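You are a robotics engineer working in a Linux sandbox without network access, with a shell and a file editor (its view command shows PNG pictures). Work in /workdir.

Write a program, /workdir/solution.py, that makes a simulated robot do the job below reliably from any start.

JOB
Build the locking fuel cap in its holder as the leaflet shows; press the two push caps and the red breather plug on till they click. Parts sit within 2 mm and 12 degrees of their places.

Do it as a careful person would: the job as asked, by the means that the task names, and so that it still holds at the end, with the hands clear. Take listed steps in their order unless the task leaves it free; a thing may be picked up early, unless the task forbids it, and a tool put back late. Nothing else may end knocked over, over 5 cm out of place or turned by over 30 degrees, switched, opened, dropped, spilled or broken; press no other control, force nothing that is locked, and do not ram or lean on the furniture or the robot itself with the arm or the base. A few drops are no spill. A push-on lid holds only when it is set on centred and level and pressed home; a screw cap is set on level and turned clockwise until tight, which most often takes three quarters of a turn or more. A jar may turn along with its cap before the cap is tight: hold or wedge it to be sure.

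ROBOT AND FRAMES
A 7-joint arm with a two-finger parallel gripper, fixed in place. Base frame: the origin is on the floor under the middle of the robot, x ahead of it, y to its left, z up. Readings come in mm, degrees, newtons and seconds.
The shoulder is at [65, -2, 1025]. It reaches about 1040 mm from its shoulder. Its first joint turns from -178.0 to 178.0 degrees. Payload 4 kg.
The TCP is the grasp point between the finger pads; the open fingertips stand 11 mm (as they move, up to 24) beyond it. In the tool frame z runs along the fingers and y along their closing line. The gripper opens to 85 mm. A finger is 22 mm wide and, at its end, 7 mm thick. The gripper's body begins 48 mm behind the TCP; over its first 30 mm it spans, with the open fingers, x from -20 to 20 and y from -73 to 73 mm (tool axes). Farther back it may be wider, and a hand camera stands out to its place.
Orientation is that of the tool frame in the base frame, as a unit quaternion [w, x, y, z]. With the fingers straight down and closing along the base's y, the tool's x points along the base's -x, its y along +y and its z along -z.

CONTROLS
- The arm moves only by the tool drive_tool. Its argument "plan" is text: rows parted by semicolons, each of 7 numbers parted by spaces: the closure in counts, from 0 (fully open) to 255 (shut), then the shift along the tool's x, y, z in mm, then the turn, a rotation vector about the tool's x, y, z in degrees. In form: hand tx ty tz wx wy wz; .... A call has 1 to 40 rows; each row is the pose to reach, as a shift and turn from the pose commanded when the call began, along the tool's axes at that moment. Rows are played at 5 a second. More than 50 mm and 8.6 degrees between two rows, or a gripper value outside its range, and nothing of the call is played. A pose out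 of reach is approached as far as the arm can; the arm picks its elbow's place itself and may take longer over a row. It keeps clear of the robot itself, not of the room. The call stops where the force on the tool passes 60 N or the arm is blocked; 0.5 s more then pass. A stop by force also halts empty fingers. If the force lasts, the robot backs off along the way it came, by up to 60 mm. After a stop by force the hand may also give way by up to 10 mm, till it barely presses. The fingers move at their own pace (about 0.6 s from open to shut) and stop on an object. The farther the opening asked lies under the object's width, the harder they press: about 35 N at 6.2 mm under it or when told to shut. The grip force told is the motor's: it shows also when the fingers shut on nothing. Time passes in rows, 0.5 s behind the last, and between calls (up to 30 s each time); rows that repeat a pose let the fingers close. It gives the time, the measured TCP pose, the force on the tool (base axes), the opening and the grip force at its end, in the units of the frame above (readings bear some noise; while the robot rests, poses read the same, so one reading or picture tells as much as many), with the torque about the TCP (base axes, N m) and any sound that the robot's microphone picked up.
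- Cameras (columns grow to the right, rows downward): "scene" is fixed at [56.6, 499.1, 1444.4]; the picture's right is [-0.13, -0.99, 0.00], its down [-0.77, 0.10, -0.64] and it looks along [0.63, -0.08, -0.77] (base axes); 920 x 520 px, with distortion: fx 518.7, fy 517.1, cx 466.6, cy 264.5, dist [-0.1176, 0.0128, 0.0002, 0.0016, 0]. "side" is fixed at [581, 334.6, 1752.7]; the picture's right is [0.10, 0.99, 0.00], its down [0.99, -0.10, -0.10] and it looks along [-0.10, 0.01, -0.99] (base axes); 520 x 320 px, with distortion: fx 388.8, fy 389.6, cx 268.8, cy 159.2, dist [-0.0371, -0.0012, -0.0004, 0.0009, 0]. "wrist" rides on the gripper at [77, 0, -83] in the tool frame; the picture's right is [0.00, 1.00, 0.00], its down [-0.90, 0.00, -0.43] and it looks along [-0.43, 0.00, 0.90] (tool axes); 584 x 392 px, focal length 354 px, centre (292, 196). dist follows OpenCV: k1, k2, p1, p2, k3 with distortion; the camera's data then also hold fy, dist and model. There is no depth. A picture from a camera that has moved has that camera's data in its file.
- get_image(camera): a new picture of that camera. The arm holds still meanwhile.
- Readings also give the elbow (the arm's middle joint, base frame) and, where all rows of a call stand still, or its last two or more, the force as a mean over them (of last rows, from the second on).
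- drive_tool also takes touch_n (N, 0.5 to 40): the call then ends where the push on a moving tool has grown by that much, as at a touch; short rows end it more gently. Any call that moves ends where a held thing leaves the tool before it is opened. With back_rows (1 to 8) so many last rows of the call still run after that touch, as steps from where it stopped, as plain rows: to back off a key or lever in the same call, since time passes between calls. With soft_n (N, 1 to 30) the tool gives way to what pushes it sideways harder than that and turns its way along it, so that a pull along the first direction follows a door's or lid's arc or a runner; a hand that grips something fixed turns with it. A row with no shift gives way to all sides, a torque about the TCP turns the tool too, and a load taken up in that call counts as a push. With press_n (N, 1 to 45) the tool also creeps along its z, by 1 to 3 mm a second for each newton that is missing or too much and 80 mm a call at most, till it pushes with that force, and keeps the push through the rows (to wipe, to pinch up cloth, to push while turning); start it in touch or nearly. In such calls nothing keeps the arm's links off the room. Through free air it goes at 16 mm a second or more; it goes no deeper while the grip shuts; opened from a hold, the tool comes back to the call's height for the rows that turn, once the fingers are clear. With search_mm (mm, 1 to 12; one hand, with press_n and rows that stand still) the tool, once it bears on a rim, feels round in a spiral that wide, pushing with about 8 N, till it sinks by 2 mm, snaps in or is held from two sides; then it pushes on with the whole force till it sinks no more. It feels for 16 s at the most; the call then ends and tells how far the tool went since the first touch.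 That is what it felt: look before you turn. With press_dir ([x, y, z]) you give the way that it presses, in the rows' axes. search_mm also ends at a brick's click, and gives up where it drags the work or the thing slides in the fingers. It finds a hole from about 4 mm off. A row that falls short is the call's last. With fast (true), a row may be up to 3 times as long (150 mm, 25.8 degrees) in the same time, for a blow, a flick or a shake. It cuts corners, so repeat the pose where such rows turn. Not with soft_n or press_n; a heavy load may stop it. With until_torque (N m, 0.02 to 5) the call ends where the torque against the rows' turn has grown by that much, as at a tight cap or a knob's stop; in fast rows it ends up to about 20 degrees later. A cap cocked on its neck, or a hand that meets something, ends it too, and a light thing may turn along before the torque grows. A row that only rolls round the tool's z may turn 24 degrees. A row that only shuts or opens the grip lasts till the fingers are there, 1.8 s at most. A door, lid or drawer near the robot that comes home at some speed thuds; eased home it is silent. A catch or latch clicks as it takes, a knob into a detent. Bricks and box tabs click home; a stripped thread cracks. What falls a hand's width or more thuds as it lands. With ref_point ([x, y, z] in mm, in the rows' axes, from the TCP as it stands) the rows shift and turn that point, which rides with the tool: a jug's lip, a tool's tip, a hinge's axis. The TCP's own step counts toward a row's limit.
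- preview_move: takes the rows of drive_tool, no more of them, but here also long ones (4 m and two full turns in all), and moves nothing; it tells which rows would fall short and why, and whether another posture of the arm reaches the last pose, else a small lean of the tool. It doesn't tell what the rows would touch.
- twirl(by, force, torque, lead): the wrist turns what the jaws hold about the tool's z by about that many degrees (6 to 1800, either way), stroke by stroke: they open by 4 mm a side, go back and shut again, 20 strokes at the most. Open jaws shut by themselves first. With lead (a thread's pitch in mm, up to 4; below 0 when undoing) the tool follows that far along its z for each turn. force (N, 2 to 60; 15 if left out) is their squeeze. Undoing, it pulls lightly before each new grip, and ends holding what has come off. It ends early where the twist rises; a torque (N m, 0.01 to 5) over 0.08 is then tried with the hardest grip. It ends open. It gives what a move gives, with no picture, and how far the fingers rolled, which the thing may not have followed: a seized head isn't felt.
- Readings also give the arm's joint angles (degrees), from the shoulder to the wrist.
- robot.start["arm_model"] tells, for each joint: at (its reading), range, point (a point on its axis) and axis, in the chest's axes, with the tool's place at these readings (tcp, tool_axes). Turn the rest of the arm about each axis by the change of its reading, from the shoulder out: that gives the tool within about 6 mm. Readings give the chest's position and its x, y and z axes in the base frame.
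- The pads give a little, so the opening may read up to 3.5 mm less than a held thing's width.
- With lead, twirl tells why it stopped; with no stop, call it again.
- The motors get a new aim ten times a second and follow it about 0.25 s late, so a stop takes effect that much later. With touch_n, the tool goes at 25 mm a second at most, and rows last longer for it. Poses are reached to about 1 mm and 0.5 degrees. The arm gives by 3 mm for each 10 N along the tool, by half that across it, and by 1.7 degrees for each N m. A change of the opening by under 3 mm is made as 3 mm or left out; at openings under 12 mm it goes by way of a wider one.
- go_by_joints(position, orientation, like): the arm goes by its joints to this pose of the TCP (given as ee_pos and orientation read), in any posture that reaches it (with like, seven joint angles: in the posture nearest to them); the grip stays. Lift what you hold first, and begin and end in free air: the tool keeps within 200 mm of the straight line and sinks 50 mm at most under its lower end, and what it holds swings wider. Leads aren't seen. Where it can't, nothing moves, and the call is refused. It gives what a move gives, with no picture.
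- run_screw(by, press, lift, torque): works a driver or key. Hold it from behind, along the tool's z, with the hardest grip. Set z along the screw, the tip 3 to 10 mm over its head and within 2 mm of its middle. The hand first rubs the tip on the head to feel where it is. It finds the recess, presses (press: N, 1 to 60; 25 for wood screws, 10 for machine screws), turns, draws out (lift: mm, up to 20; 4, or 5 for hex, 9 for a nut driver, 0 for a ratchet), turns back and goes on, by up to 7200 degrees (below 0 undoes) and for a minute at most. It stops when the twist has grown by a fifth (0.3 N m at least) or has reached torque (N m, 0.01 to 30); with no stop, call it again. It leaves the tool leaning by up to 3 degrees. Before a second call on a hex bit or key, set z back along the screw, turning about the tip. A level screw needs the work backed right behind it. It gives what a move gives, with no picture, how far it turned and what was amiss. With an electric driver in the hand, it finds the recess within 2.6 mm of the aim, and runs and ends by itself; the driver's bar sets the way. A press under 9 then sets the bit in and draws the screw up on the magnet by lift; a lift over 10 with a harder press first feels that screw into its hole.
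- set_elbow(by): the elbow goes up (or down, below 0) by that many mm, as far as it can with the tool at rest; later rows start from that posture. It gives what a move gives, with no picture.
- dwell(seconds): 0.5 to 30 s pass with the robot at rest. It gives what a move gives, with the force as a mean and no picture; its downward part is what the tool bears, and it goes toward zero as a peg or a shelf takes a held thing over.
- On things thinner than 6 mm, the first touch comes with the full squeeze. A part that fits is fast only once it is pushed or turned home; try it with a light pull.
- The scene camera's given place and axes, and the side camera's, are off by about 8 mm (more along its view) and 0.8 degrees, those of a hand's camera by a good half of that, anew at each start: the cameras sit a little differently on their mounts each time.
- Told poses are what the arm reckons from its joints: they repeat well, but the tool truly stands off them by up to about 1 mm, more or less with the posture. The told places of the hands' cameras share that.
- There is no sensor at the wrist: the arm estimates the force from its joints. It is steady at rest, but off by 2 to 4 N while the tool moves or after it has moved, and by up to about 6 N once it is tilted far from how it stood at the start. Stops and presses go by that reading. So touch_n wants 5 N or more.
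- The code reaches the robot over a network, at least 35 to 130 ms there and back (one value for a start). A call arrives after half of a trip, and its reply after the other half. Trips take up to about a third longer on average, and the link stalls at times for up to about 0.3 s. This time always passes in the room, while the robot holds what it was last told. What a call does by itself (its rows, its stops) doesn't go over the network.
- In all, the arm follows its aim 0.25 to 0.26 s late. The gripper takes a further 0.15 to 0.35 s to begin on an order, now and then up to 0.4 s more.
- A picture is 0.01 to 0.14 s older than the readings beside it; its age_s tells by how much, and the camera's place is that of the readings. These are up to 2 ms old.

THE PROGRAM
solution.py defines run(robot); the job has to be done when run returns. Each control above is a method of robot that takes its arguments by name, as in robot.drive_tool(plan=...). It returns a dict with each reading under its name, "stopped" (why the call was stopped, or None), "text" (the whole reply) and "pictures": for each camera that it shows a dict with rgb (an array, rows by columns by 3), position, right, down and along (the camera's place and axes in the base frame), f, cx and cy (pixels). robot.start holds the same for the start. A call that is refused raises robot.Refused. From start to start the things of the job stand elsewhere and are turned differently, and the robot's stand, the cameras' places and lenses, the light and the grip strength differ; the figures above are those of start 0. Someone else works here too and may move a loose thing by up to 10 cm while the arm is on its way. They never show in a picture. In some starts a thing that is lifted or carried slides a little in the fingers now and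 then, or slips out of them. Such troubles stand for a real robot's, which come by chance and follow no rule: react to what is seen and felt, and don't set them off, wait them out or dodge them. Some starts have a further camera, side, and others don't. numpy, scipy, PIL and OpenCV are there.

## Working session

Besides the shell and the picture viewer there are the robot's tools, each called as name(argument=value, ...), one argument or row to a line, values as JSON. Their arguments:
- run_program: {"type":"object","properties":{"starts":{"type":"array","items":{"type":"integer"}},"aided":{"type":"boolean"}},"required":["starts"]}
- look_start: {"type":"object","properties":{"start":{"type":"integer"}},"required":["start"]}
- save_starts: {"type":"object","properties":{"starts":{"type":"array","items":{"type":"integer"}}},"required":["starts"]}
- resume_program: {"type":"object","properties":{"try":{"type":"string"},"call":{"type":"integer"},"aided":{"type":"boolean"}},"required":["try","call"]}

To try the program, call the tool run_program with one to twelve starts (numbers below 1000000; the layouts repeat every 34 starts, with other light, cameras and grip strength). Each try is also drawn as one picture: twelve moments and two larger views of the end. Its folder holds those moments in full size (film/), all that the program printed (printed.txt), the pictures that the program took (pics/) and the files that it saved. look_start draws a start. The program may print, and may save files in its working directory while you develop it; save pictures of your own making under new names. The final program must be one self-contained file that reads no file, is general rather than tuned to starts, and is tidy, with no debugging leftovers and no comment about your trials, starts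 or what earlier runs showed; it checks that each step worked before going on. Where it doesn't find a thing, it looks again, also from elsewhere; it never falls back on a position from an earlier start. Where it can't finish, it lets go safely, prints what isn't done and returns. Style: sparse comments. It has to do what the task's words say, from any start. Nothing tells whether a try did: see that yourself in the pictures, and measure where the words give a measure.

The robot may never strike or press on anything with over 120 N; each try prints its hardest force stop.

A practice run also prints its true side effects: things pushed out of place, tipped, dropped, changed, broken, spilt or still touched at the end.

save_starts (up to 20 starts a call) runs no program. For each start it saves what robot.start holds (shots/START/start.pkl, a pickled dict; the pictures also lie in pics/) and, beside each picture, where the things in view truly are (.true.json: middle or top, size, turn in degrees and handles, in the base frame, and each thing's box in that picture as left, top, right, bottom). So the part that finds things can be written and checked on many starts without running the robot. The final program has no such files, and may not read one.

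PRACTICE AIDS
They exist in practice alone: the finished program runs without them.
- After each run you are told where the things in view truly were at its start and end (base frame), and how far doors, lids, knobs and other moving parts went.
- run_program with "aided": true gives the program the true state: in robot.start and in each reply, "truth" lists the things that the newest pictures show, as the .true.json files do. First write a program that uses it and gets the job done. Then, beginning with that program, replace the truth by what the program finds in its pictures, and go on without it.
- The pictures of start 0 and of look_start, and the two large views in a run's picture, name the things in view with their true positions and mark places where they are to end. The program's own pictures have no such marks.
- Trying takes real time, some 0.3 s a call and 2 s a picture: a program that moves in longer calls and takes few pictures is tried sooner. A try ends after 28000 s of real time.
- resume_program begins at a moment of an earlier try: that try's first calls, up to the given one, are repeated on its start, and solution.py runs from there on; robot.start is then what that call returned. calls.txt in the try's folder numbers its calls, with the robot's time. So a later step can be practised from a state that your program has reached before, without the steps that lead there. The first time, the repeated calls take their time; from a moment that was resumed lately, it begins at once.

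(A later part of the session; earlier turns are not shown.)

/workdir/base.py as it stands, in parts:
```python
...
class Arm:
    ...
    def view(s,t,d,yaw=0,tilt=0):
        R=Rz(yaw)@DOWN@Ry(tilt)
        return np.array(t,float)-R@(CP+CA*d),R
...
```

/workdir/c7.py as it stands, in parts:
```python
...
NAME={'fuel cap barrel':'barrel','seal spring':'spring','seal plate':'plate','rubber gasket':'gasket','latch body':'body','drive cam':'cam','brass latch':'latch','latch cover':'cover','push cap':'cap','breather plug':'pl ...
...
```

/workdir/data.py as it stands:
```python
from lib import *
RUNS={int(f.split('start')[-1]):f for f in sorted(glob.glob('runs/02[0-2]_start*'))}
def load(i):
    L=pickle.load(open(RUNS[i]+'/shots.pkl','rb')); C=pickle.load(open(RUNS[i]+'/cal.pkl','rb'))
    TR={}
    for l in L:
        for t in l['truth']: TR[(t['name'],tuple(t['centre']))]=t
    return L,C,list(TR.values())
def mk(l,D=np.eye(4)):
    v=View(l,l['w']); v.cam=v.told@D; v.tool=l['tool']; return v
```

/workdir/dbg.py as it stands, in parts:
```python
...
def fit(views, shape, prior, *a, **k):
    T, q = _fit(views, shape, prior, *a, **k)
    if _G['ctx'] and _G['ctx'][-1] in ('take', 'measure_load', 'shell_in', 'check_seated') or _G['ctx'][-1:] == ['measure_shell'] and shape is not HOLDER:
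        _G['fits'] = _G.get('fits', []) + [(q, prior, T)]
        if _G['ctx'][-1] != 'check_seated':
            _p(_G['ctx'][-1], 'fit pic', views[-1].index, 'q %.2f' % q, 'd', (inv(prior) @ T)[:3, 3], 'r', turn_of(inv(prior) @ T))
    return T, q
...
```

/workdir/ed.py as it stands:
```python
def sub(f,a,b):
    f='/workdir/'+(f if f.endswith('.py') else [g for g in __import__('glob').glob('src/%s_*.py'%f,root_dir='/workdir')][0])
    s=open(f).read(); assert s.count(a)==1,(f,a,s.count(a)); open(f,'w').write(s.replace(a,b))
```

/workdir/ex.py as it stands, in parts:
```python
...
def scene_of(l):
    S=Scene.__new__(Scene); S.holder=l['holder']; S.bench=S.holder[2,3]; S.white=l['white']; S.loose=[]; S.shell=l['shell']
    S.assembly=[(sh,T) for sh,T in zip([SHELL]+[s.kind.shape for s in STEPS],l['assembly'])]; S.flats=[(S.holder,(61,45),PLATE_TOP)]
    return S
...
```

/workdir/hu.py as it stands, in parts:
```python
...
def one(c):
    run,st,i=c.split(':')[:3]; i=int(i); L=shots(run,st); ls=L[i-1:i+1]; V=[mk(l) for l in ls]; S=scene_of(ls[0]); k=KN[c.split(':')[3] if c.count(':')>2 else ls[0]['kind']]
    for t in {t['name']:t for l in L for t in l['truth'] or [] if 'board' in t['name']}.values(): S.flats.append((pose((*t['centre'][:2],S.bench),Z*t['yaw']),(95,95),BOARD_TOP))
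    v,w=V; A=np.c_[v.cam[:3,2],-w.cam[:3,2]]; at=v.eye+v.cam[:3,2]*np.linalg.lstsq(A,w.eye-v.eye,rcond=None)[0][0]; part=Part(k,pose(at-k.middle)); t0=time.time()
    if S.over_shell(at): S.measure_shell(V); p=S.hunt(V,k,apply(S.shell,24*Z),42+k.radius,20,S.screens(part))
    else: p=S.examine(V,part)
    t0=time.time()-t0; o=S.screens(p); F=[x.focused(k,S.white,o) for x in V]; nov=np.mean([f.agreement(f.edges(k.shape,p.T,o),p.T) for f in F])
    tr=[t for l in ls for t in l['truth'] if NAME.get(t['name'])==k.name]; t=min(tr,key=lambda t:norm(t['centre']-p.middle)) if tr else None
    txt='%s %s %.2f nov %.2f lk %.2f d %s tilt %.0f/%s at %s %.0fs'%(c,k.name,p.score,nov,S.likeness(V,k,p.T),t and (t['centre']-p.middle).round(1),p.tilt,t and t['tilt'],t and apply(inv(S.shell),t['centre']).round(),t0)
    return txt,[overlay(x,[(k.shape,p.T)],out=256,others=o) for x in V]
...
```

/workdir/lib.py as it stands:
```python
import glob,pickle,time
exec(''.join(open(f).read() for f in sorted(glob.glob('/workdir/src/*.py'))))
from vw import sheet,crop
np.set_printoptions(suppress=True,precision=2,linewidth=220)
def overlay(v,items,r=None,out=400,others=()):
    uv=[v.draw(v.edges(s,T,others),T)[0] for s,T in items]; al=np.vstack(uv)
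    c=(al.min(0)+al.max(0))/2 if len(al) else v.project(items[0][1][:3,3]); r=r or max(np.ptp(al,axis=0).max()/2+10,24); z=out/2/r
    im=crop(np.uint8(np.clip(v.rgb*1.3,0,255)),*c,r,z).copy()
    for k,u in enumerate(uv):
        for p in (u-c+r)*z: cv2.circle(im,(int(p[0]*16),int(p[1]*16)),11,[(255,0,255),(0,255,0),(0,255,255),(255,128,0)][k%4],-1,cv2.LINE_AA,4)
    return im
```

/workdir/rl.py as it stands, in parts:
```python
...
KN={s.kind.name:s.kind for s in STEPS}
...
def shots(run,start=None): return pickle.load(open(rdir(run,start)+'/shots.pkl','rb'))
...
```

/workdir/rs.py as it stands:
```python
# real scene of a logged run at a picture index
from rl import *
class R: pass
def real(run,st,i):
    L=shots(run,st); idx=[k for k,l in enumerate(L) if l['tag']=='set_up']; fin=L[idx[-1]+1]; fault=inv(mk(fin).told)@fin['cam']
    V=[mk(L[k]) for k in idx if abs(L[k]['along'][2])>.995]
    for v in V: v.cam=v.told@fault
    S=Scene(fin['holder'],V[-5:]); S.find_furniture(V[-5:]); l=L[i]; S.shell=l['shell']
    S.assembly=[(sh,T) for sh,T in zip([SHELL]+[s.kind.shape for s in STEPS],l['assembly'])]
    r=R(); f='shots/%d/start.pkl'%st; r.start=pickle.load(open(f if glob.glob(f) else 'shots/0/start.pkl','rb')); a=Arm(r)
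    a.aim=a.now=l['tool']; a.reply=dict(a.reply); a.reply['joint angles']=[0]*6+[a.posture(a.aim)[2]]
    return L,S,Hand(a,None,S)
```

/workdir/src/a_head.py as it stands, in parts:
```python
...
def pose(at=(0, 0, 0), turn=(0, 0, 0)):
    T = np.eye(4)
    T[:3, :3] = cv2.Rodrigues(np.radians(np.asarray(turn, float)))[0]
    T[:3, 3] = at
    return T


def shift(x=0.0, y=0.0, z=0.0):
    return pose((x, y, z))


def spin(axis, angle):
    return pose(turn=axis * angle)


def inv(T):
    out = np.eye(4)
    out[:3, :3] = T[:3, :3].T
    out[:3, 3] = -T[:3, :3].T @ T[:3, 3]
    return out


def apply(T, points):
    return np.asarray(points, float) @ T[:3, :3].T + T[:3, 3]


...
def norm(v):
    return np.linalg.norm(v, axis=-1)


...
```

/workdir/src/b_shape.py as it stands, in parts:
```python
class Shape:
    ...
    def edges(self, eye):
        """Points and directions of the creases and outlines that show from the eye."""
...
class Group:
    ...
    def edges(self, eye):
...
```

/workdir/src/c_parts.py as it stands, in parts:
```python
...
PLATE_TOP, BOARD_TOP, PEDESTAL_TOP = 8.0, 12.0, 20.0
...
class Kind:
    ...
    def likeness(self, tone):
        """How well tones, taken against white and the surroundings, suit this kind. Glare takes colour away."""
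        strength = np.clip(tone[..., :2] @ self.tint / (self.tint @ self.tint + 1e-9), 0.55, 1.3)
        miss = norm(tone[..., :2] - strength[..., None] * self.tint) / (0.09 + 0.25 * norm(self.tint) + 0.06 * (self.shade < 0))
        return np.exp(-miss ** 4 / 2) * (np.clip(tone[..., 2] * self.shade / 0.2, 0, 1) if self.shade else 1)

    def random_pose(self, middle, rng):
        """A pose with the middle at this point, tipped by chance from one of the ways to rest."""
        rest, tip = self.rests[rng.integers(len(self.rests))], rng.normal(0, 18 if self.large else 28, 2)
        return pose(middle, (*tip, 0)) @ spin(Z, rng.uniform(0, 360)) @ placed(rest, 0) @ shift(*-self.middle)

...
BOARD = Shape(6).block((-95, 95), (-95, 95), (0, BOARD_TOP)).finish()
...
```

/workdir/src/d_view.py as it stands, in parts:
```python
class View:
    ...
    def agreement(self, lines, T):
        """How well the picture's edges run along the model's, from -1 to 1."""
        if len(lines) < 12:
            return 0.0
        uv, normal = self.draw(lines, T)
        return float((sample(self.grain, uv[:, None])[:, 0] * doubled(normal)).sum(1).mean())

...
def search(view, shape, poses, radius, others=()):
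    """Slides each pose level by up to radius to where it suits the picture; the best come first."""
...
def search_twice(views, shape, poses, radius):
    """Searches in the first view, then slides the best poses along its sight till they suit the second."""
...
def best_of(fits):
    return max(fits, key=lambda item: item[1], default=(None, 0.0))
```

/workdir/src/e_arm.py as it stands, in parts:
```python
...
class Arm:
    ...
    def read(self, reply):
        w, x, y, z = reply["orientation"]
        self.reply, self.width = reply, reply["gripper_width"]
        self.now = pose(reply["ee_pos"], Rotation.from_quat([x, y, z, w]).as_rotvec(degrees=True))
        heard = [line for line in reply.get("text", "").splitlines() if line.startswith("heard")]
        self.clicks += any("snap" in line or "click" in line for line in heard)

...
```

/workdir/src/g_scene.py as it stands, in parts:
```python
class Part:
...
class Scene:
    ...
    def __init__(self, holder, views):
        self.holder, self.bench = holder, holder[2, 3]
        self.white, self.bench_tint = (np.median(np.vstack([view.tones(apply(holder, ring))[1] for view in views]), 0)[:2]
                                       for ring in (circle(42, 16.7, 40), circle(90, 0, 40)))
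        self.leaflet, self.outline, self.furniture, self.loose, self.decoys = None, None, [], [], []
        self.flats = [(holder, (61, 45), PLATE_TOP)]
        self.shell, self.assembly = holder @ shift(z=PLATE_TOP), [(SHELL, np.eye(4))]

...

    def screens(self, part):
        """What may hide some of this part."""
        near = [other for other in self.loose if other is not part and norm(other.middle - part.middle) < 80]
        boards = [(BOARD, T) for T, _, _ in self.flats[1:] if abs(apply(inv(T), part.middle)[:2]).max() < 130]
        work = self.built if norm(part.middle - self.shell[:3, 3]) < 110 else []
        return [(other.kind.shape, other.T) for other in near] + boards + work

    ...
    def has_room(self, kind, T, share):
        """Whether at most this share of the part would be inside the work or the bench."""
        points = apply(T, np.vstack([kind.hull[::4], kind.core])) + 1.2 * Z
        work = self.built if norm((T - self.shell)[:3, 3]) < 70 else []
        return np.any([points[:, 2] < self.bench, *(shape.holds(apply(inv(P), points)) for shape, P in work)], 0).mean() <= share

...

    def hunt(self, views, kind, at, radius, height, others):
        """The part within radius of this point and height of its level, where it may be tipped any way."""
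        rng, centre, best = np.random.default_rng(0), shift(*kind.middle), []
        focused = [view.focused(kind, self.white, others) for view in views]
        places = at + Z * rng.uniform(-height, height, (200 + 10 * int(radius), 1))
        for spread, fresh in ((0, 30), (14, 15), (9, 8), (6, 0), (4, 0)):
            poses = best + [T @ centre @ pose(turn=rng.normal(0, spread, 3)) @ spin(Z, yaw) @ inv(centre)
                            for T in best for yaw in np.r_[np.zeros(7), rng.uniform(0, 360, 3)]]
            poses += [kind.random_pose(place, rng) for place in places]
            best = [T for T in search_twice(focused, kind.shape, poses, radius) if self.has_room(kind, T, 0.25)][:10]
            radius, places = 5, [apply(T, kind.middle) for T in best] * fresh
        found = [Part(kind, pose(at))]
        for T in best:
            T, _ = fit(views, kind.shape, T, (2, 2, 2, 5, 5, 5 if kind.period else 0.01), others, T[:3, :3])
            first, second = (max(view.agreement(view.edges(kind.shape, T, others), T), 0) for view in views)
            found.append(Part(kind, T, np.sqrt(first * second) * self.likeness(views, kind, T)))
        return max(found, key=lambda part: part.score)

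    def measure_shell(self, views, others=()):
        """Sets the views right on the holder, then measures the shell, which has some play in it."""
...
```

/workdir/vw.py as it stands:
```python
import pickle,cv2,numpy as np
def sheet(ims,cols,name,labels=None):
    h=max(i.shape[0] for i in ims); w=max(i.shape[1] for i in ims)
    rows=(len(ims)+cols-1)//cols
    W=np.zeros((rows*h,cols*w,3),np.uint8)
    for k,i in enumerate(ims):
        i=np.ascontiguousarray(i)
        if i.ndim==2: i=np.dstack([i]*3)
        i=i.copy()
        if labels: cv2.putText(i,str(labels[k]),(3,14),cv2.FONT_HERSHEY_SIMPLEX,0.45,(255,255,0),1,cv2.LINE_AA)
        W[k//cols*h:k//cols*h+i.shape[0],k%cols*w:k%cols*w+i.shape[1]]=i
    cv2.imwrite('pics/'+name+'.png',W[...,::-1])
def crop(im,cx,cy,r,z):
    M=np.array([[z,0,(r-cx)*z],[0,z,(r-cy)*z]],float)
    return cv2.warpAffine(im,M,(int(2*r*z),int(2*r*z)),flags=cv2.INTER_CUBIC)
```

View /workdir/pics/a.png

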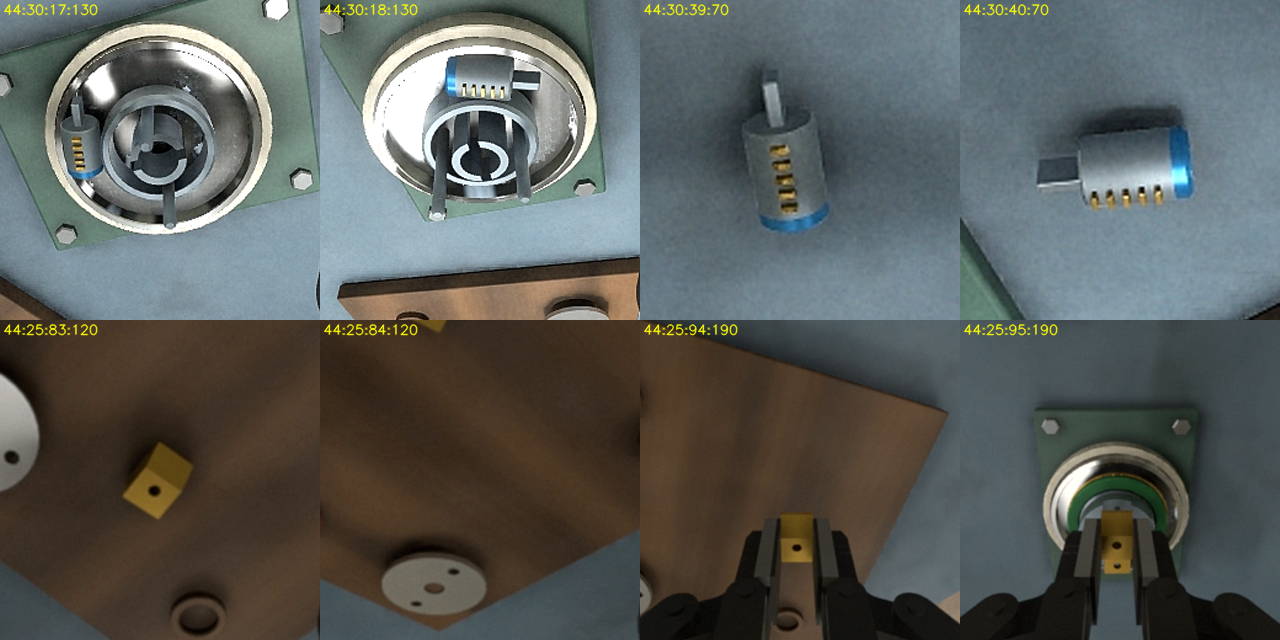

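```bash
cd /workdir && grep -n "pic 9[45] " runs/044_start25/log.txt | cut -c1-150; awk '/TROUBLE the latch has moved/{f=1} /=== 8/{f=0} f' runs/044_start25/log.txt | cut -c1-190 | grep -v "lag\|shell\|measure_load\|take fit" | head -30; cat rl.py; cat ex.py | head -20; cat mc.py
```

```text
382: 291   474    measure_load fit pic 94 q 0.83 d [ 0.22  0.01 -0.  ] r [ 0.   -0.   -0.04]
383: 291   474    measure_load fit pic 94 q 0.85 d [-0.28  0.09 -2.01] r [-0.02 -4.75  0.  ]
384: 291   474    measure_load fit pic 94 q 0.85 d [-0.73  0.09 -0.36] r [-0.02 -4.65  0.  ]
385: 291   474    measure_load fit pic 94 q 0.84 d [-0.69  0.05 -1.04] r [-0.   -0.14 -0.  ]
386: 291   474    measure_load fit pic 94 q 0.85 d [-1.19  0.09  0.41] r [ 0.    0.98 -0.  ]
387: 291   474    measure_load fit pic 94 q 0.81 d [-0.81  0.01  0.02] r [ 0.02  4.59 -0.  ]
388: 291   474    measure_load fit pic 94 q 0.83 d [-1.15  0.05  1.4 ] r [ 0.02  5.27 -0.  ]
390: 293   478      measure_load fit pic 95 q 0.68 d [ 1.37 -0.09 -0.  ] r [-0.    0.    0.15]
391: 293   478      measure_load fit pic 95 q 0.71 d [-0.93  0.06 -2.63] r [-0.03 -4.89  0.  ]
392: 293   478      measure_load fit pic 95 q 0.55 d [-0.74  0.01 -0.05] r [ 0.    0.53 -0.  ]
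393: 293   478      measure_load fit pic 95 q 0.72 d [-1.08  0.02 -1.85] r [-0.01 -0.9  -0.  ]
394: 293   478      measure_load fit pic 95 q 0.72 d [-1.28  0.01 -0.12] r [-0.01 -0.83 -0.  ]
395: 293   478      measure_load fit pic 95 q 0.70 d [-1.31  0.02 -0.9 ] r [ 0.03  4.82 -0.  ]
396: 293   478      measure_load fit pic 95 q 0.52 d [ 0.12  0.   -0.06] r [-0.02 -2.62 -0.  ]
 293   478      TROUBLE the latch has moved in the fingers pic 95
 293   478  recover 
 294   480   put_down 
 296   485    . {'touch_n': 7} z 771.1 F [-0.1, 1.0, 1.1] w 14.0 stopped in row 8: the force on the tool changed by as much as was asked; the commanded pose now lies on the row's line, as fa
 300   490   put_down -> latch 0.00 at [508.01 297.07 742.22] yaw 45 tilt 0 TRUE d[-80.6  48.3  31.8] yaw -45.0 tilt 0 foot 774.0
 300   490  advance ======== 7 latch
 305   498    examine -> latch 0.83 at [507.77 297.41 740.42] yaw 45 tilt 0 TRUE d[-0.4 -1.  -0.4] yaw 45.0 tilt 0 foot 740.0 pic 97
 305   498   take tilt 0 yaw -135 open 28 give 1.5 cost 3 swing 0 posture [192.21  45.09  11.45]
 310   506    . {'touch_n': 8} z 769.4 F [0.5, 2.1, -0.3] w 27.6  
 313   509   take -> w 14.0 f 28.9
 319   515    align -> goal z 803.8 now-goal [0.07 0.48]
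 320   517    . {'touch_n': 7} z 811.7 F [1.1, 1.0, 1.0] w 14.0 stopped in row 9: the force on the tool changed by as much as was asked; the commanded pose now lies on the row's line, as far
 321   520    . {'press_n': 10} z 803.7 F [-0.6, 0.4, 6.1] w 14.0  
 325   525  advance ======== 7 latch
 330   534    examine_seat -> 0.78 d [-0.15 -0.23 -0.03] tilt 1 pic 104 TRUE d[ 0.4 -0.7 -0.4] yaw 135.0 tilt 0 foot 774.0
from lib import *
import sys
KN={s.kind.name:s.kind for s in STEPS}
def rdir(run,start=None):
    return sorted(glob.glob('/workdir/runs/%03d_start%s'%(int(run),'*' if start is None else start)))[0]
def shots(run,start=None): return pickle.load(open(rdir(run,start)+'/shots.pkl','rb'))
def mk(l):
    l=dict(l,rgb=cv2.imdecode(l['jpg'],1)); v=View(l,l['w']); v.cam=l['cam']; v.tool=l['tool']; return v
if __name__=='__main__':
    # rl.py run start idx,idx [radius] [o]
    L=shots(sys.argv[1],sys.argv[2]); r=int(sys.argv[4]) if len(sys.argv)>4 else 0; ims=[]; idx=[]
    for q in sys.argv[3].split(','): idx+=list(range(int(q.split('-')[0]),int(q.split('-')[-1])+1))
    for i in idx:
        l=L[i]; v=mk(l); im=np.uint8(np.clip(v.rgb*1.2,0,255))
        if not r: ims.append(cv2.resize(im,None,fx=.7,fy=.7,interpolation=cv2.INTER_AREA)); continue
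        c=(292,196) if l['tag'].split('/')[-1] in('locate','make_room') else (292,255)
        if l['held'] is not None:
            k=KN[l['kind']]; c=v.project(apply(v.tool@l['held'],k.middle))
        im=crop(im,*c,r,160/r).copy()
        if l['held'] is not None and len(sys.argv)>5:
            T=v.tool@l['held']
            for p in (v.draw(v.edges(k.shape,T),T)[0]-c+r)*160/r: cv2.circle(im,(int(p[0]*16),int(p[1]*16)),11,(255,0,255),-1,cv2.LINE_AA,4)
        ims.append(im)
    sheet(ims,min(len(ims),4 if r else 3),'a',['%d %s'%(i,L[i]['tag'].split('/')[-1]) for i in idx])
# offline examine test on logged 'locate' pairs: ex.py runs [kinds] [all]
from rl import *
from c7 import NAME
from multiprocessing import Pool
cv2.setNumThreads(1)
def scene_of(l):
    S=Scene.__new__(Scene); S.holder=l['holder']; S.bench=S.holder[2,3]; S.white=l['white']; S.loose=[]; S.shell=l['shell']
    S.assembly=[(sh,T) for sh,T in zip([SHELL]+[s.kind.shape for s in STEPS],l['assembly'])]; S.flats=[(S.holder,(61,45),PLATE_TOP)]
    return S
def cases(run):
    for d in sorted(glob.glob('runs/%03d_start*'%run)):
        L=pickle.load(open(d+'/shots.pkl','rb')); B={t['name']:t for l in L for t in l['truth'] or [] if 'board' in t['name']}; i=0; seen=set()
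        while i<len(L)-1:
            if L[i]['tag'].endswith('locate') and L[i+1]['tag'].endswith('locate'):
                v=mk(L[i]); w=mk(L[i+1]); A=np.c_[v.cam[:3,2],-w.cam[:3,2]]; at=v.eye+v.cam[:3,2]*np.linalg.lstsq(A,w.eye-v.eye,rcond=None)[0][0]
                key=(L[i]['kind'],tuple(at.round(-1)))
                if key not in seen: seen.add(key); yield d,i,L[i:i+2],B,at
                i+=1
            i+=1
def one(c):
# Monte-Carlo: lying parts touching boards / holder: which grasp family works
from rs import *
from multiprocessing import Pool
import collections
cv2.setNumThreads(1)
def plan(S,H,p):
    st=standing_grasps(p,CARRYING_GRIPS[p.kind],(-7,0,7))
    for n,G in (('main',st if p.tilt<(70 if p.kind.large else 45) else righting_grasps(p)),('shift',shifting_grasps(p))):
        for g in H.feasible(p,G)[:6]:
            if H.landing(g,p) is not None: return n,g
    return 'NONE',None
def one(a):
    run,st,n=a; L,S,H=real(run,st,20); rng=np.random.default_rng(st); out=[]
    while len(out)<n:
        k=[BARREL,CAM,LATCH,CAP,PLUG,BODY][rng.integers(6)]; F,half,top=S.flats[rng.integers(len(S.flats))]
        T=k.grounded(spin(Z,rng.uniform(0,360))@k.rests[rng.integers(len(k.rests))]); ax=rng.integers(2); sg=rng.choice((-1,1))
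        P=apply(T,k.hull); at=np.zeros(3); at[ax]=sg*(half[ax]+(-sg*P[:,ax]).max()+.1); at[1-ax]=rng.uniform(-1,1)*half[1-ax]
        p=Part(k,F@moved(T,at)); 
        if S.obstacles()(p.points,-.3)>0.5 or S.inside(p.middle)<15: continue
        t0=time.time(); S.loose=[p]; nme,g=plan(S,H,p); S.loose=[]
        out.append((nme,k.name,round(p.tilt),'out %.0f'%norm((p.middle-H.arm.base)[:2]),'cost %.0f'%(g.cost if g else 0),'%.0fs'%(time.time()-t0),st))
    return out
if __name__=='__main__':
    L,S,H=real(41,16,103); p=S.examine([mk(L[102]),mk(L[103])],Part(CAP,pose((834,214,740)))); S.loose.append(p); n,g=plan(S,H,p); print(n,g and (g.cost,yaw_and_lean(g.T),g.opening,g.give))
    L,S,H=real(42,25,68); p=S.hunt([mk(L[67]),mk(L[68])],CAM,apply(S.shell,24*Z),48,20,S.built); S.loose.append(p); n,g=plan(S,H,p); print(n,g and (g.cost,yaw_and_lean(g.T),g.opening,g.give))
    with Pool(2) as P: R=sum(P.map(one,[(41,16,15),(41,14,15),(41,19,15),(42,24,15)],1),[])
    print(collections.Counter(r[0] for r in R)); print(*[r for r in R if r[0]=='NONE' or r[1]=='body' and r[2]>90],sep='\n'); print(sorted(int(r[4][5:]) for r in R if r[0]=='shift'), max(int(r[5][:-1]) for r in R))
```

```bash
cd /workdir && export OMP_NUM_THREADS=1 OPENBLAS_NUM_THREADS=1; cat ins.py; cat lib.py | head -30; for r in 03 04; do grep -c "" /dev/null; for d in runs/${r}*; do [ -f $d/log.txt ] && awk -v d=$d '/advance ====/{k=$NF} / press home/{if(k=="spring"||k=="plate") print d,k,$1}' $d/log.txt; done; done 2>/dev/null
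```

```text
import glob,sys,re
# insert summary: ins.py run [lastrun] [kinds]
a=int(sys.argv[1]); b=int(sys.argv[2]) if len(sys.argv)>2 else a; R={}
for d in sorted(glob.glob('runs/*_start*')):
    if not a<=int(d[5:8])<=b: continue
    try: L=open(d+'/log.txt').read().split('\n')
    except FileNotFoundError: continue
    goal=None; cur="?"
    for l in L:
        t=l[11:].strip()
        if t.startswith('advance'): cur=t.split()[-1]; goal=None
        elif t.startswith('align ->'): goal=float(t.split()[4]); R.setdefault(cur,[]).append('%s:%s'%(d.split('start')[1],re.sub(r'\s+',',',t.split('[')[1].strip(' ]'))))
        elif goal and t.startswith(". {'") :
            z=float(t.split(' z ')[1].split()[0]); R[cur][-1]+=' %s%.1f'%('S' if 'search' in t else 'P' if 'press' in t else 't' if 'stopped' in t else '',z-goal)
for k,v in R.items():
    if len(sys.argv)<4 or k in sys.argv[3]: print(k,' | '.join(v))
import glob,pickle,time
exec(''.join(open(f).read() for f in sorted(glob.glob('/workdir/src/*.py'))))
from vw import sheet,crop
np.set_printoptions(suppress=True,precision=2,linewidth=220)
def overlay(v,items,r=None,out=400,others=()):
    uv=[v.draw(v.edges(s,T,others),T)[0] for s,T in items]; al=np.vstack(uv)
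    c=(al.min(0)+al.max(0))/2 if len(al) else v.project(items[0][1][:3,3]); r=r or max(np.ptp(al,axis=0).max()/2+10,24); z=out/2/r
    im=crop(np.uint8(np.clip(v.rgb*1.3,0,255)),*c,r,z).copy()
    for k,u in enumerate(uv):
        for p in (u-c+r)*z: cv2.circle(im,(int(p[0]*16),int(p[1]*16)),11,[(255,0,255),(0,255,0),(0,255,255),(255,128,0)][k%4],-1,cv2.LINE_AA,4)
    return im
0
0
runs/040_start16 spring 150
runs/043_start28 spring 81
runs/043_start28 spring 96
runs/043_start28 spring 111
runs/043_start29 spring 165
runs/043_start29 spring 180
runs/043_start29 spring 195
```

```bash
cd /workdir && export OMP_NUM_THREADS=1 OPENBLAS_NUM_THREADS=1; python ins.py 41 44 | python -c "
import sys,re
for l in sys.stdin:
    k,rest=l.split(' ',1); it=rest.strip().split(' | ')
    bad=[i for i in it if 'P' in i or 'S' in i]
    print(k,len(it),'hit',len(bad),bad[:14])
"; sed -n '/=== 1 spring/,/=== 2/p' runs/040_start16/log.txt | grep "examine_seat\|press\|DROP" | cut -c1-150
```

```text
barrel 24 hit 8 ['18:0.22,0.33 t19.2 P-0.5', '23:-0.15,0.51 t19.7 P0.1', '26:-0.08,-0.2 t20.1 P20.1 S-0.7', '29:-0.54,-0.09 t19.8 P12.9 S-0.9', '30:0.4,-0.04 t20.1 P20.0 S-0.1', '30:0.35,-0.43 t1.9 P1.9 S1.0', '31:-0.28,0.14 t19.2 P1.0', '32:0.04,0.66 t19.1 P-0.4']
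spring 21 hit 0 []
plate 21 hit 1 ['26:0.34,0.32 4.1 P3.8']
gasket 21 hit 0 []
body 22 hit 0 []
cam 19 hit 0 []
latch 39 hit 11 ['14:0.44,0.64 t9.0 P8.1 S-1.5', '15:0.58,-0.4 t7.3 P7.3 S-0.7', '16:-0.57,0.37 3.6 P3.6 S-1.0', '16:0.34,-0.16 3.7 P3.5 S-1.1', '20:-0.38,-0.16 t3.0 P0.1', '23:0.15,0.2 t7.5 P3.5 S-1.2', '24:-0.24,-0.19 t7.3 P7.3 S-1.0', '27:0.38,-0.2 t7.6 P7.5 S-0.8', '16:-0.37,-0.43 t3.4 P-0.4', '25:0.07,0.48 t7.9 P-0.1', '30:0.42,-0.41 t3.2 P-0.6']
cover 20 hit 1 ['25:0.16,-0.69 t7.8 P-0.1']
cap 38 hit 0 []
plug 19 hit 0 []
 141   267    . {'press_n': 10} z 783.4 F [-1.2, -1.2, 9.3] w 48.3  
 150   279    examine_seat -> 0.63 d [-0.32  0.34  5.21] tilt 9 pic 48 TRUE d[1.5 0.4 7.7] yaw -73.0 tilt 21 foot 752.0
 150   279   press home z 780.5
 154   287    . {'press_n': 18} z 776.0 F [-4.8, 0.1, 18.5] w 46.9  
 159   297    . {'press_n': 18} z 776.0 F [-4.7, 0.1, 17.1] w 46.9  
 165   306    examine_seat -> 0.89 d [ 0.25 -0.26  0.25] tilt 1 pic 50 TRUE d[-0.3 -0.3 -0.3] yaw 17.0 tilt 0 foot 753.0
```

```bash
cd /workdir && cat > sc.py <<'E'
# seat score distribution, by truth
import glob,re,sys,collections
R=collections.defaultdict(lambda:([],[]))
for d in sorted(glob.glob('runs/*_start*')):
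    if int(d[5:8])<int(sys.argv[1]): continue
    try: L=open(d+'/log.txt').read().split('\n')
    except FileNotFoundError: continue
    for l in L:
        t=l[11:].strip()
        if t.startswith('advance'): cur=t.split()[-1]
        elif t.startswith('examine_seat'):
            q=float(t.split()[2]); m=re.search(r'TRUE d\[(.*)\] yaw \S+ tilt (\d+)',t)
            dd=[float(x) for x in m.group(1).split()] if m else [99]*3
            est=[float(x) for x in t.split('[')[1].split(']')[0].split()]
            if not m: R[cur+'?'][0].append(q)
            elif max(map(abs,dd))<2.2: R[cur][0].append(q)
            elif est[2]<1.8: R[cur][1].append((q,d[5:8]+':'+d.split('start')[1]))
for k,(a,b) in R.items(): print(k,len(a),sorted(a)[:6],'median',sorted(a)[len(a)//2],'| not home but est home:',sorted(b)[::-1][:5])
E
python sc.py 36
```

```text
barrel 37 [0.34, 0.38, 0.38, 0.39, 0.4, 0.41] median 0.49 | not home but est home: [(0.54, '042:26'), (0.49, '042:20'), (0.0, '044:30'), (0.0, '044:30'), (0.0, '044:30')]
spring 34 [0.75, 0.78, 0.79, 0.79, 0.79, 0.79] median 0.82 | not home but est home: [(0.84, '042:26'), (0.83, '042:20'), (0.66, '036:4'), (0.46, '043:30'), (0.21, '037:11')]
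plate 37 [0.91, 0.91, 0.91, 0.92, 0.92, 0.92] median 0.94 | not home but est home: []
gasket 35 [0.77, 0.8, 0.84, 0.84, 0.85, 0.85] median 0.87 | not home but est home: [(0.84, '042:26'), (0.81, '042:20'), (0.0, '040:16'), (0.0, '040:16')]
body 30 [0.67, 0.67, 0.68, 0.69, 0.69, 0.69] median 0.72 | not home but est home: [(0.71, '042:26'), (0.67, '042:20'), (0.23, '040:13'), (0.22, '040:13'), (0.16, '043:16')]
cam 28 [0.71, 0.71, 0.71, 0.72, 0.72, 0.72] median 0.74 | not home but est home: [(0.7, '042:20'), (0.24, '040:15'), (0.23, '040:15'), (0.19, '043:28'), (0.19, '043:28')]
latch 56 [0.67, 0.68, 0.68, 0.69, 0.69, 0.69] median 0.76 | not home but est home: [(0.76, '042:20'), (0.69, '042:20')]
cover 27 [0.79, 0.8, 0.8, 0.82, 0.83, 0.83] median 0.84 | not home but est home: [(0.79, '042:26'), (0.77, '042:20'), (0.15, '043:29')]
cap 102 [0.75, 0.76, 0.76, 0.77, 0.77, 0.78] median 0.88 | not home but est home: [(0.95, '042:26'), (0.94, '042:20'), (0.88, '042:20'), (0.85, '042:26'), (0.82, '042:20')]
plug 54 [0.8, 0.82, 0.83, 0.83, 0.84, 0.84] median 0.87 | not home but est home: [(0.82, '042:26'), (0.81, '042:20')]
body? 1 [0.22] median 0.22 | not home but est home: []
```

```bash
cd /workdir && export OMP_NUM_THREADS=1 OPENBLAS_NUM_THREADS=1; cp -r src src_v44; python - <<'E'
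from ed import sub
sub('c',"""rng.normal(0, 18 if self.large else 28, 2)""","""rng.normal(0, rng.choice((15, 40)) if self.large else 28, 2)""")
E
timeout 550 python hu.py 43:16:57 43:16:66 43:28:29 43:28:33 43:29:53 43:29:66 43:29:135 43:30:36 40:16:48 43:28:70 43:29:154 44:30:18
```

```text
43:16:57 body 0.12 nov 0.19 lk 0.48 d [89.  14.7 13.4] tilt 52/68 at [-14.   4.  40.] 16s
43:16:66 body 0.00 nov 0.27 lk 0.00 d [120.6   4.5  34.4] tilt 56/68 at [-14.   4.  40.] 16s
43:28:29 spring 0.54 nov 0.35 lk 0.99 d [ 0.6  2.5 -6.4] tilt 13/19 at [-1. -1. 16.] 14s
43:28:33 spring 0.77 nov 0.59 lk 0.97 d [ 0.2 -0.1  1.1] tilt 15/19 at [ 1.  0. 16.] 16s
43:29:53 spring 0.73 nov 0.57 lk 0.93 d [ 0.9  0.3 -0.5] tilt 17/20 at [-0.  2. 15.] 14s
43:29:66 plate 0.97 nov 0.92 lk 1.00 d [ 1.9  0.2 -0.4] tilt 0/0 at [-78.  44.   4.] 15s
43:29:135 cover 0.30 nov 0.45 lk 0.50 d [  2.3 -12.4 -26.3] tilt 28/12 at [81. -1. -3.] 12s
43:30:36 spring 0.26 nov 0.26 lk 0.86 d [-146.8   67.2  -16.5] tilt 54/17 at [-141.  -44.   14.] 15s
40:16:48 spring 0.68 nov 0.48 lk 0.97 d [-0.1 -0.3 -1. ] tilt 21/21 at [ 1.  1. 16.] 15s
43:28:70 cam 0.37 nov 0.39 lk 0.99 d [-208.2 -335.  -755.9] tilt 103/90 at [ 127. -349. -741.] 9s
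43:29:154 cap 0.53 nov 0.45 lk 1.00 d [-0.1 -1.1 -1.9] tilt 65/102 at [-8. 34. 17.] 8s
44:30:18 barrel 0.66 nov 0.57 lk 1.00 d [-1.   0.  -0.2] tilt 83/82 at [-27.  11.  15.] 10s
```

View /workdir/pics/a.png

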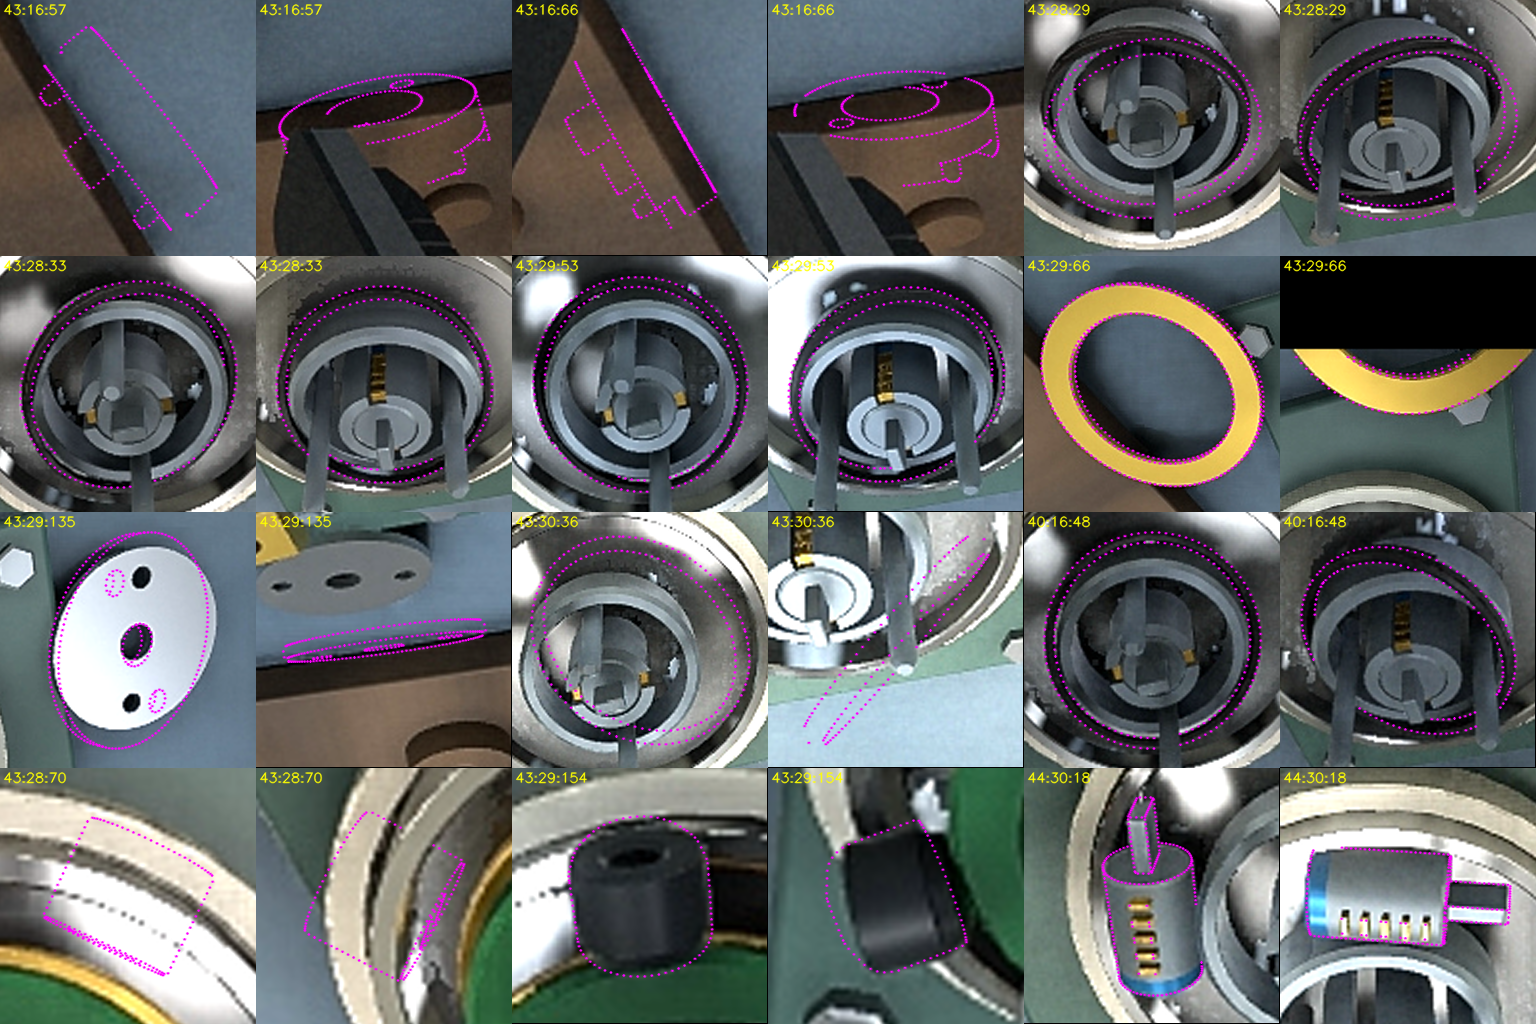

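```bash
cd /workdir && export OMP_NUM_THREADS=1 OPENBLAS_NUM_THREADS=1; python - <<'E'
from ed import sub
sub('c','''    def random_pose(self, middle, rng):
        """A pose with the middle at this point, tipped by chance from one of the ways to rest."""
        rest, tip = self.rests[rng.integers(len(self.rests))], rng.normal(0, rng.choice((15, 40)) if self.large else 28, 2)
''','''    def random_pose(self, middle, steepness, rng):
        """A pose with the middle at this point, tipped by chance from one of the ways to rest."""
        rest, tip = self.rests[rng.integers(len(self.rests))], rng.normal(0, 18 if self.large else 28, 2) * steepness
''')
sub('g','''    def screens(self, part):
        """What may hide some of this part."""
        near = [other for other in self.loose if other is not part and norm(other.middle - part.middle) < 80]
        boards = [(BOARD, T) for T, _, _ in self.flats[1:] if abs(apply(inv(T), part.middle)[:2]).max() < 130]
''','''    def screens(self, part, margin=0):
        """What may hide some of this part, if it is within the margin of its pose."""
        near = [other for other in self.loose if other is not part and norm(other.middle - part.middle) < 80 + margin]
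        boards = [(BOARD, T) for T, _, _ in self.flats[1:] if abs(apply(inv(T), part.middle)[:2]).max() < 130 + margin]
''')
sub('g','''self.shell[:3, 3]) < 110 else []''','''self.shell[:3, 3]) < 110 + margin else []''')
sub('g','''    def hunt(self, views, kind, at, radius, height, others):
        """The part within radius of this point and height of its level, where it may be tipped any way."""
        rng, centre, best = np.random.default_rng(0), shift(*kind.middle), []
        focused = [view.focused(kind, self.white, others) for view in views]
        places = at + Z * rng.uniform(-height, height, (200 + 10 * int(radius), 1))
''','''    def rummage(self, views, part, at, radius, height):
        """The part where it has fallen on other things, sought the harder the less it shows; None if it doesn't."""
        found = []
        for effort in (1, 2, 3):
            found.append(self.hunt(views, part.kind, at, radius, height, self.screens(part, radius), effort))
            if found[-1].score > 0.62:
                break
        return max((part for part in found if part.score > 0.45), key=lambda part: part.score, default=None)

    def hunt(self, views, kind, at, radius, height, others, effort=1):
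        """The part within radius of this point and height of its level, where it may be tipped any way."""
        rng, centre, best = self.rng, shift(*kind.middle), []
        focused = [view.focused(kind, self.white, others) for view in views]
        places = at + Z * rng.uniform(-height, height, ((200 + 10 * int(radius)) * (2 * effort - 1), 1))
''')
sub('g','''kind.random_pose(place, rng)''','''kind.random_pose(place, effort, rng)''')
sub('g','''        self.flats = [(holder, (61, 45), PLATE_TOP)]
''','''        self.flats, self.rng = [(holder, (61, 45), PLATE_TOP)], np.random.default_rng(0)
''')
sub('ex.py',"S.loose=[];","S.loose=[]; S.rng=np.random.default_rng(0);")
sub('hu.py',"p=S.hunt(V,k,apply(S.shell,24*Z),42+k.radius,20,S.screens(part))","h=S.hunt; H=[]; S.hunt=lambda *a:(H.append(h(*a)),H[-1])[1]; S.rummage(V,part,apply(S.shell,26*Z),48,22); p=max(H,key=lambda p:p.score); c+=str(np.array([p.score for p in H]))")
E
timeout 570 python hu.py 43:16:57 43:16:66 43:28:29 43:29:53 43:30:36 43:28:70 43:29:154 43:28:73
```

```text
43:16:57[0.21 0.21 0.16] body 0.21 nov 0.32 lk 0.49 d [93.9 -6.  30.9] tilt 41/68 at [-14.   4.  40.] 77s
43:16:66[0.   0.21 0.15] body 0.21 nov 0.34 lk 0.48 d [93.2 -5.9 31.1] tilt 42/68 at [-14.   4.  40.] 77s
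43:28:29[0.52 0.22 0.24] spring 0.52 nov 0.33 lk 0.97 d [ 3.   2.  -2.6] tilt 11/19 at [-1. -1. 16.] 64s
43:29:53[0.72] spring 0.72 nov 0.58 lk 0.93 d [ 0.8  0.2 -0.7] tilt 15/20 at [-0.  2. 15.] 11s
43:30:36[0.19 0.37 0.25] spring 0.37 nov 0.29 lk 0.98 d [-146.9   66.4  -18.2] tilt 53/17 at [-141.  -44.   14.] 66s
43:28:70[0.39 0.4  0.35] cam 0.40 nov 0.41 lk 0.98 d [-208.1 -334.6 -754.2] tilt 100/90 at [ 127. -349. -741.] 58s
43:29:154[0.51 0.53 0.53] cap 0.53 nov 0.46 lk 1.00 d [-0.1 -1.1 -1.9] tilt 66/102 at [-8. 34. 17.] 54s
43:28:73[0.39 0.4  0.4 ] cam 0.40 nov 0.36 lk 0.98 d [-207.7 -330.1 -753.7] tilt 105/90 at [ 127. -349. -741.] 57s
```

View /workdir/pics/a.png

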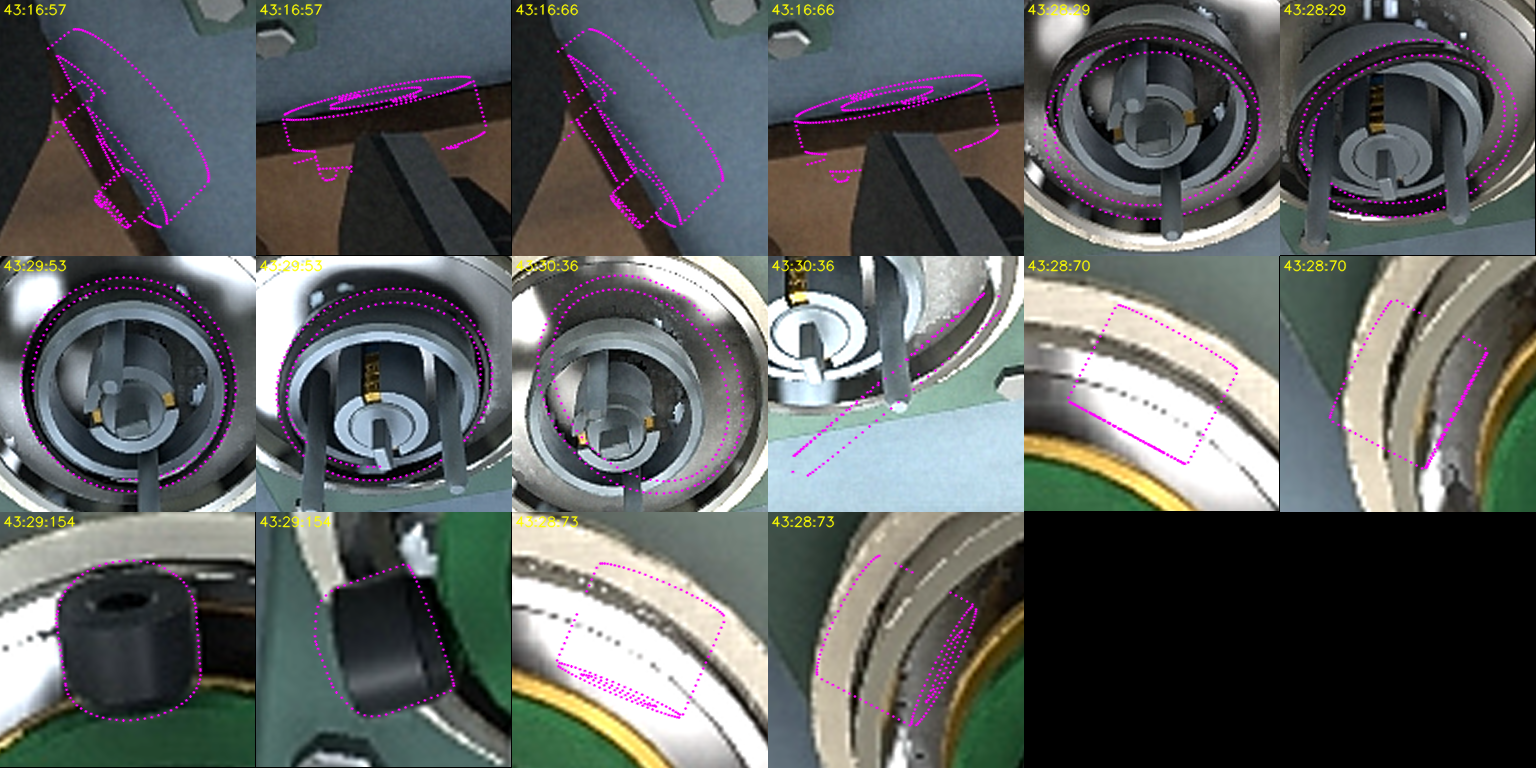

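```bash
cd /workdir && export OMP_NUM_THREADS=1 OPENBLAS_NUM_THREADS=1; cat > h2.py <<'E'
# best pose at the true centre and tilt
from rs import *
from ex import scene_of
from c7 import NAME
from multiprocessing import Pool
def one(c):
    run,st,i=c.split(':')[:3]; i=int(i); L=shots(run,st); ls=L[i-1:i+1]; V=[mk(l) for l in ls]; S=scene_of(ls[0]); k=KN[ls[0]['kind']]; S.measure_shell(V)
    t=min([t for l in ls for t in l['truth'] if NAME.get(t['name'])==k.name],key=lambda t:norm(t['centre']-S.shell[:3,3])); o=S.built; F=[x.focused(k,S.white,o) for x in V]
    P=[pose(t['centre'],Z*a)@spin(X,t['tilt'])@spin(Z,b)@shift(*-k.middle) for a in range(0,360,8) for b in range(0,k.period or 1,10)]
    B=search_twice(F,k.shape,P,6)[:8]; T,q=best_of(fit(V,k.shape,T,(2,2,2,5,5,5),o,T[:3,:3]) for T in B)
    print(c,t['tilt'],Part(k,T).tilt,t['centre']-apply(T,k.middle),'q',q,[v.agreement(v.edges(k.shape,T,o),T) for v in V],'foc',[v.agreement(v.edges(k.shape,T),T) for v in F],'lk',S.likeness(V,k,T),S.has_room(k,T,.12))
    return [overlay(x,[(k.shape,T)],out=384,others=o) for x in V]
with Pool(2) as P: R=P.map(one,sys.argv[1:],1)
sheet(sum(R,[]),4,'a',[c for c in sys.argv[1:] for _ in (0,1)])
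E
timeout 500 python h2.py 43:16:57 43:28:29 43:29:154 40:16:48
```

```text
43:28:29 19 15.481363852653143 [-2.07  1.46  8.47] q 0.5813464082439885 [0.559224320204035, 0.5875458847731555] foc [0.29084813229400036, 0.2640887398649186] lk 0.0 False
43:29:154 102 101.09709689478214 [ 0.82  0.75 -1.49] q 0.6011294949672575 [0.5444903749061915, 0.6521509353728316] foc [0.3759103943127065, 0.5760054891130308] lk 0.9999925381844789 True
40:16:48 21 22.168293760983488 [ 0.23 -0.22 -0.23] q 0.7062130237083961 [0.7589521658539001, 0.6489208111767754] foc [0.5226789936726872, 0.29442540740291223] lk 0.9318391463930689 True
43:16:57 68 67.9618641315307 [-0.49  0.31 -0.3 ] q 0.5981180025487978 [0.5931761507302351, 0.6005871753809342] foc [0.5239527311394996, 0.5038077628652009] lk 0.9994541515434574 True
```

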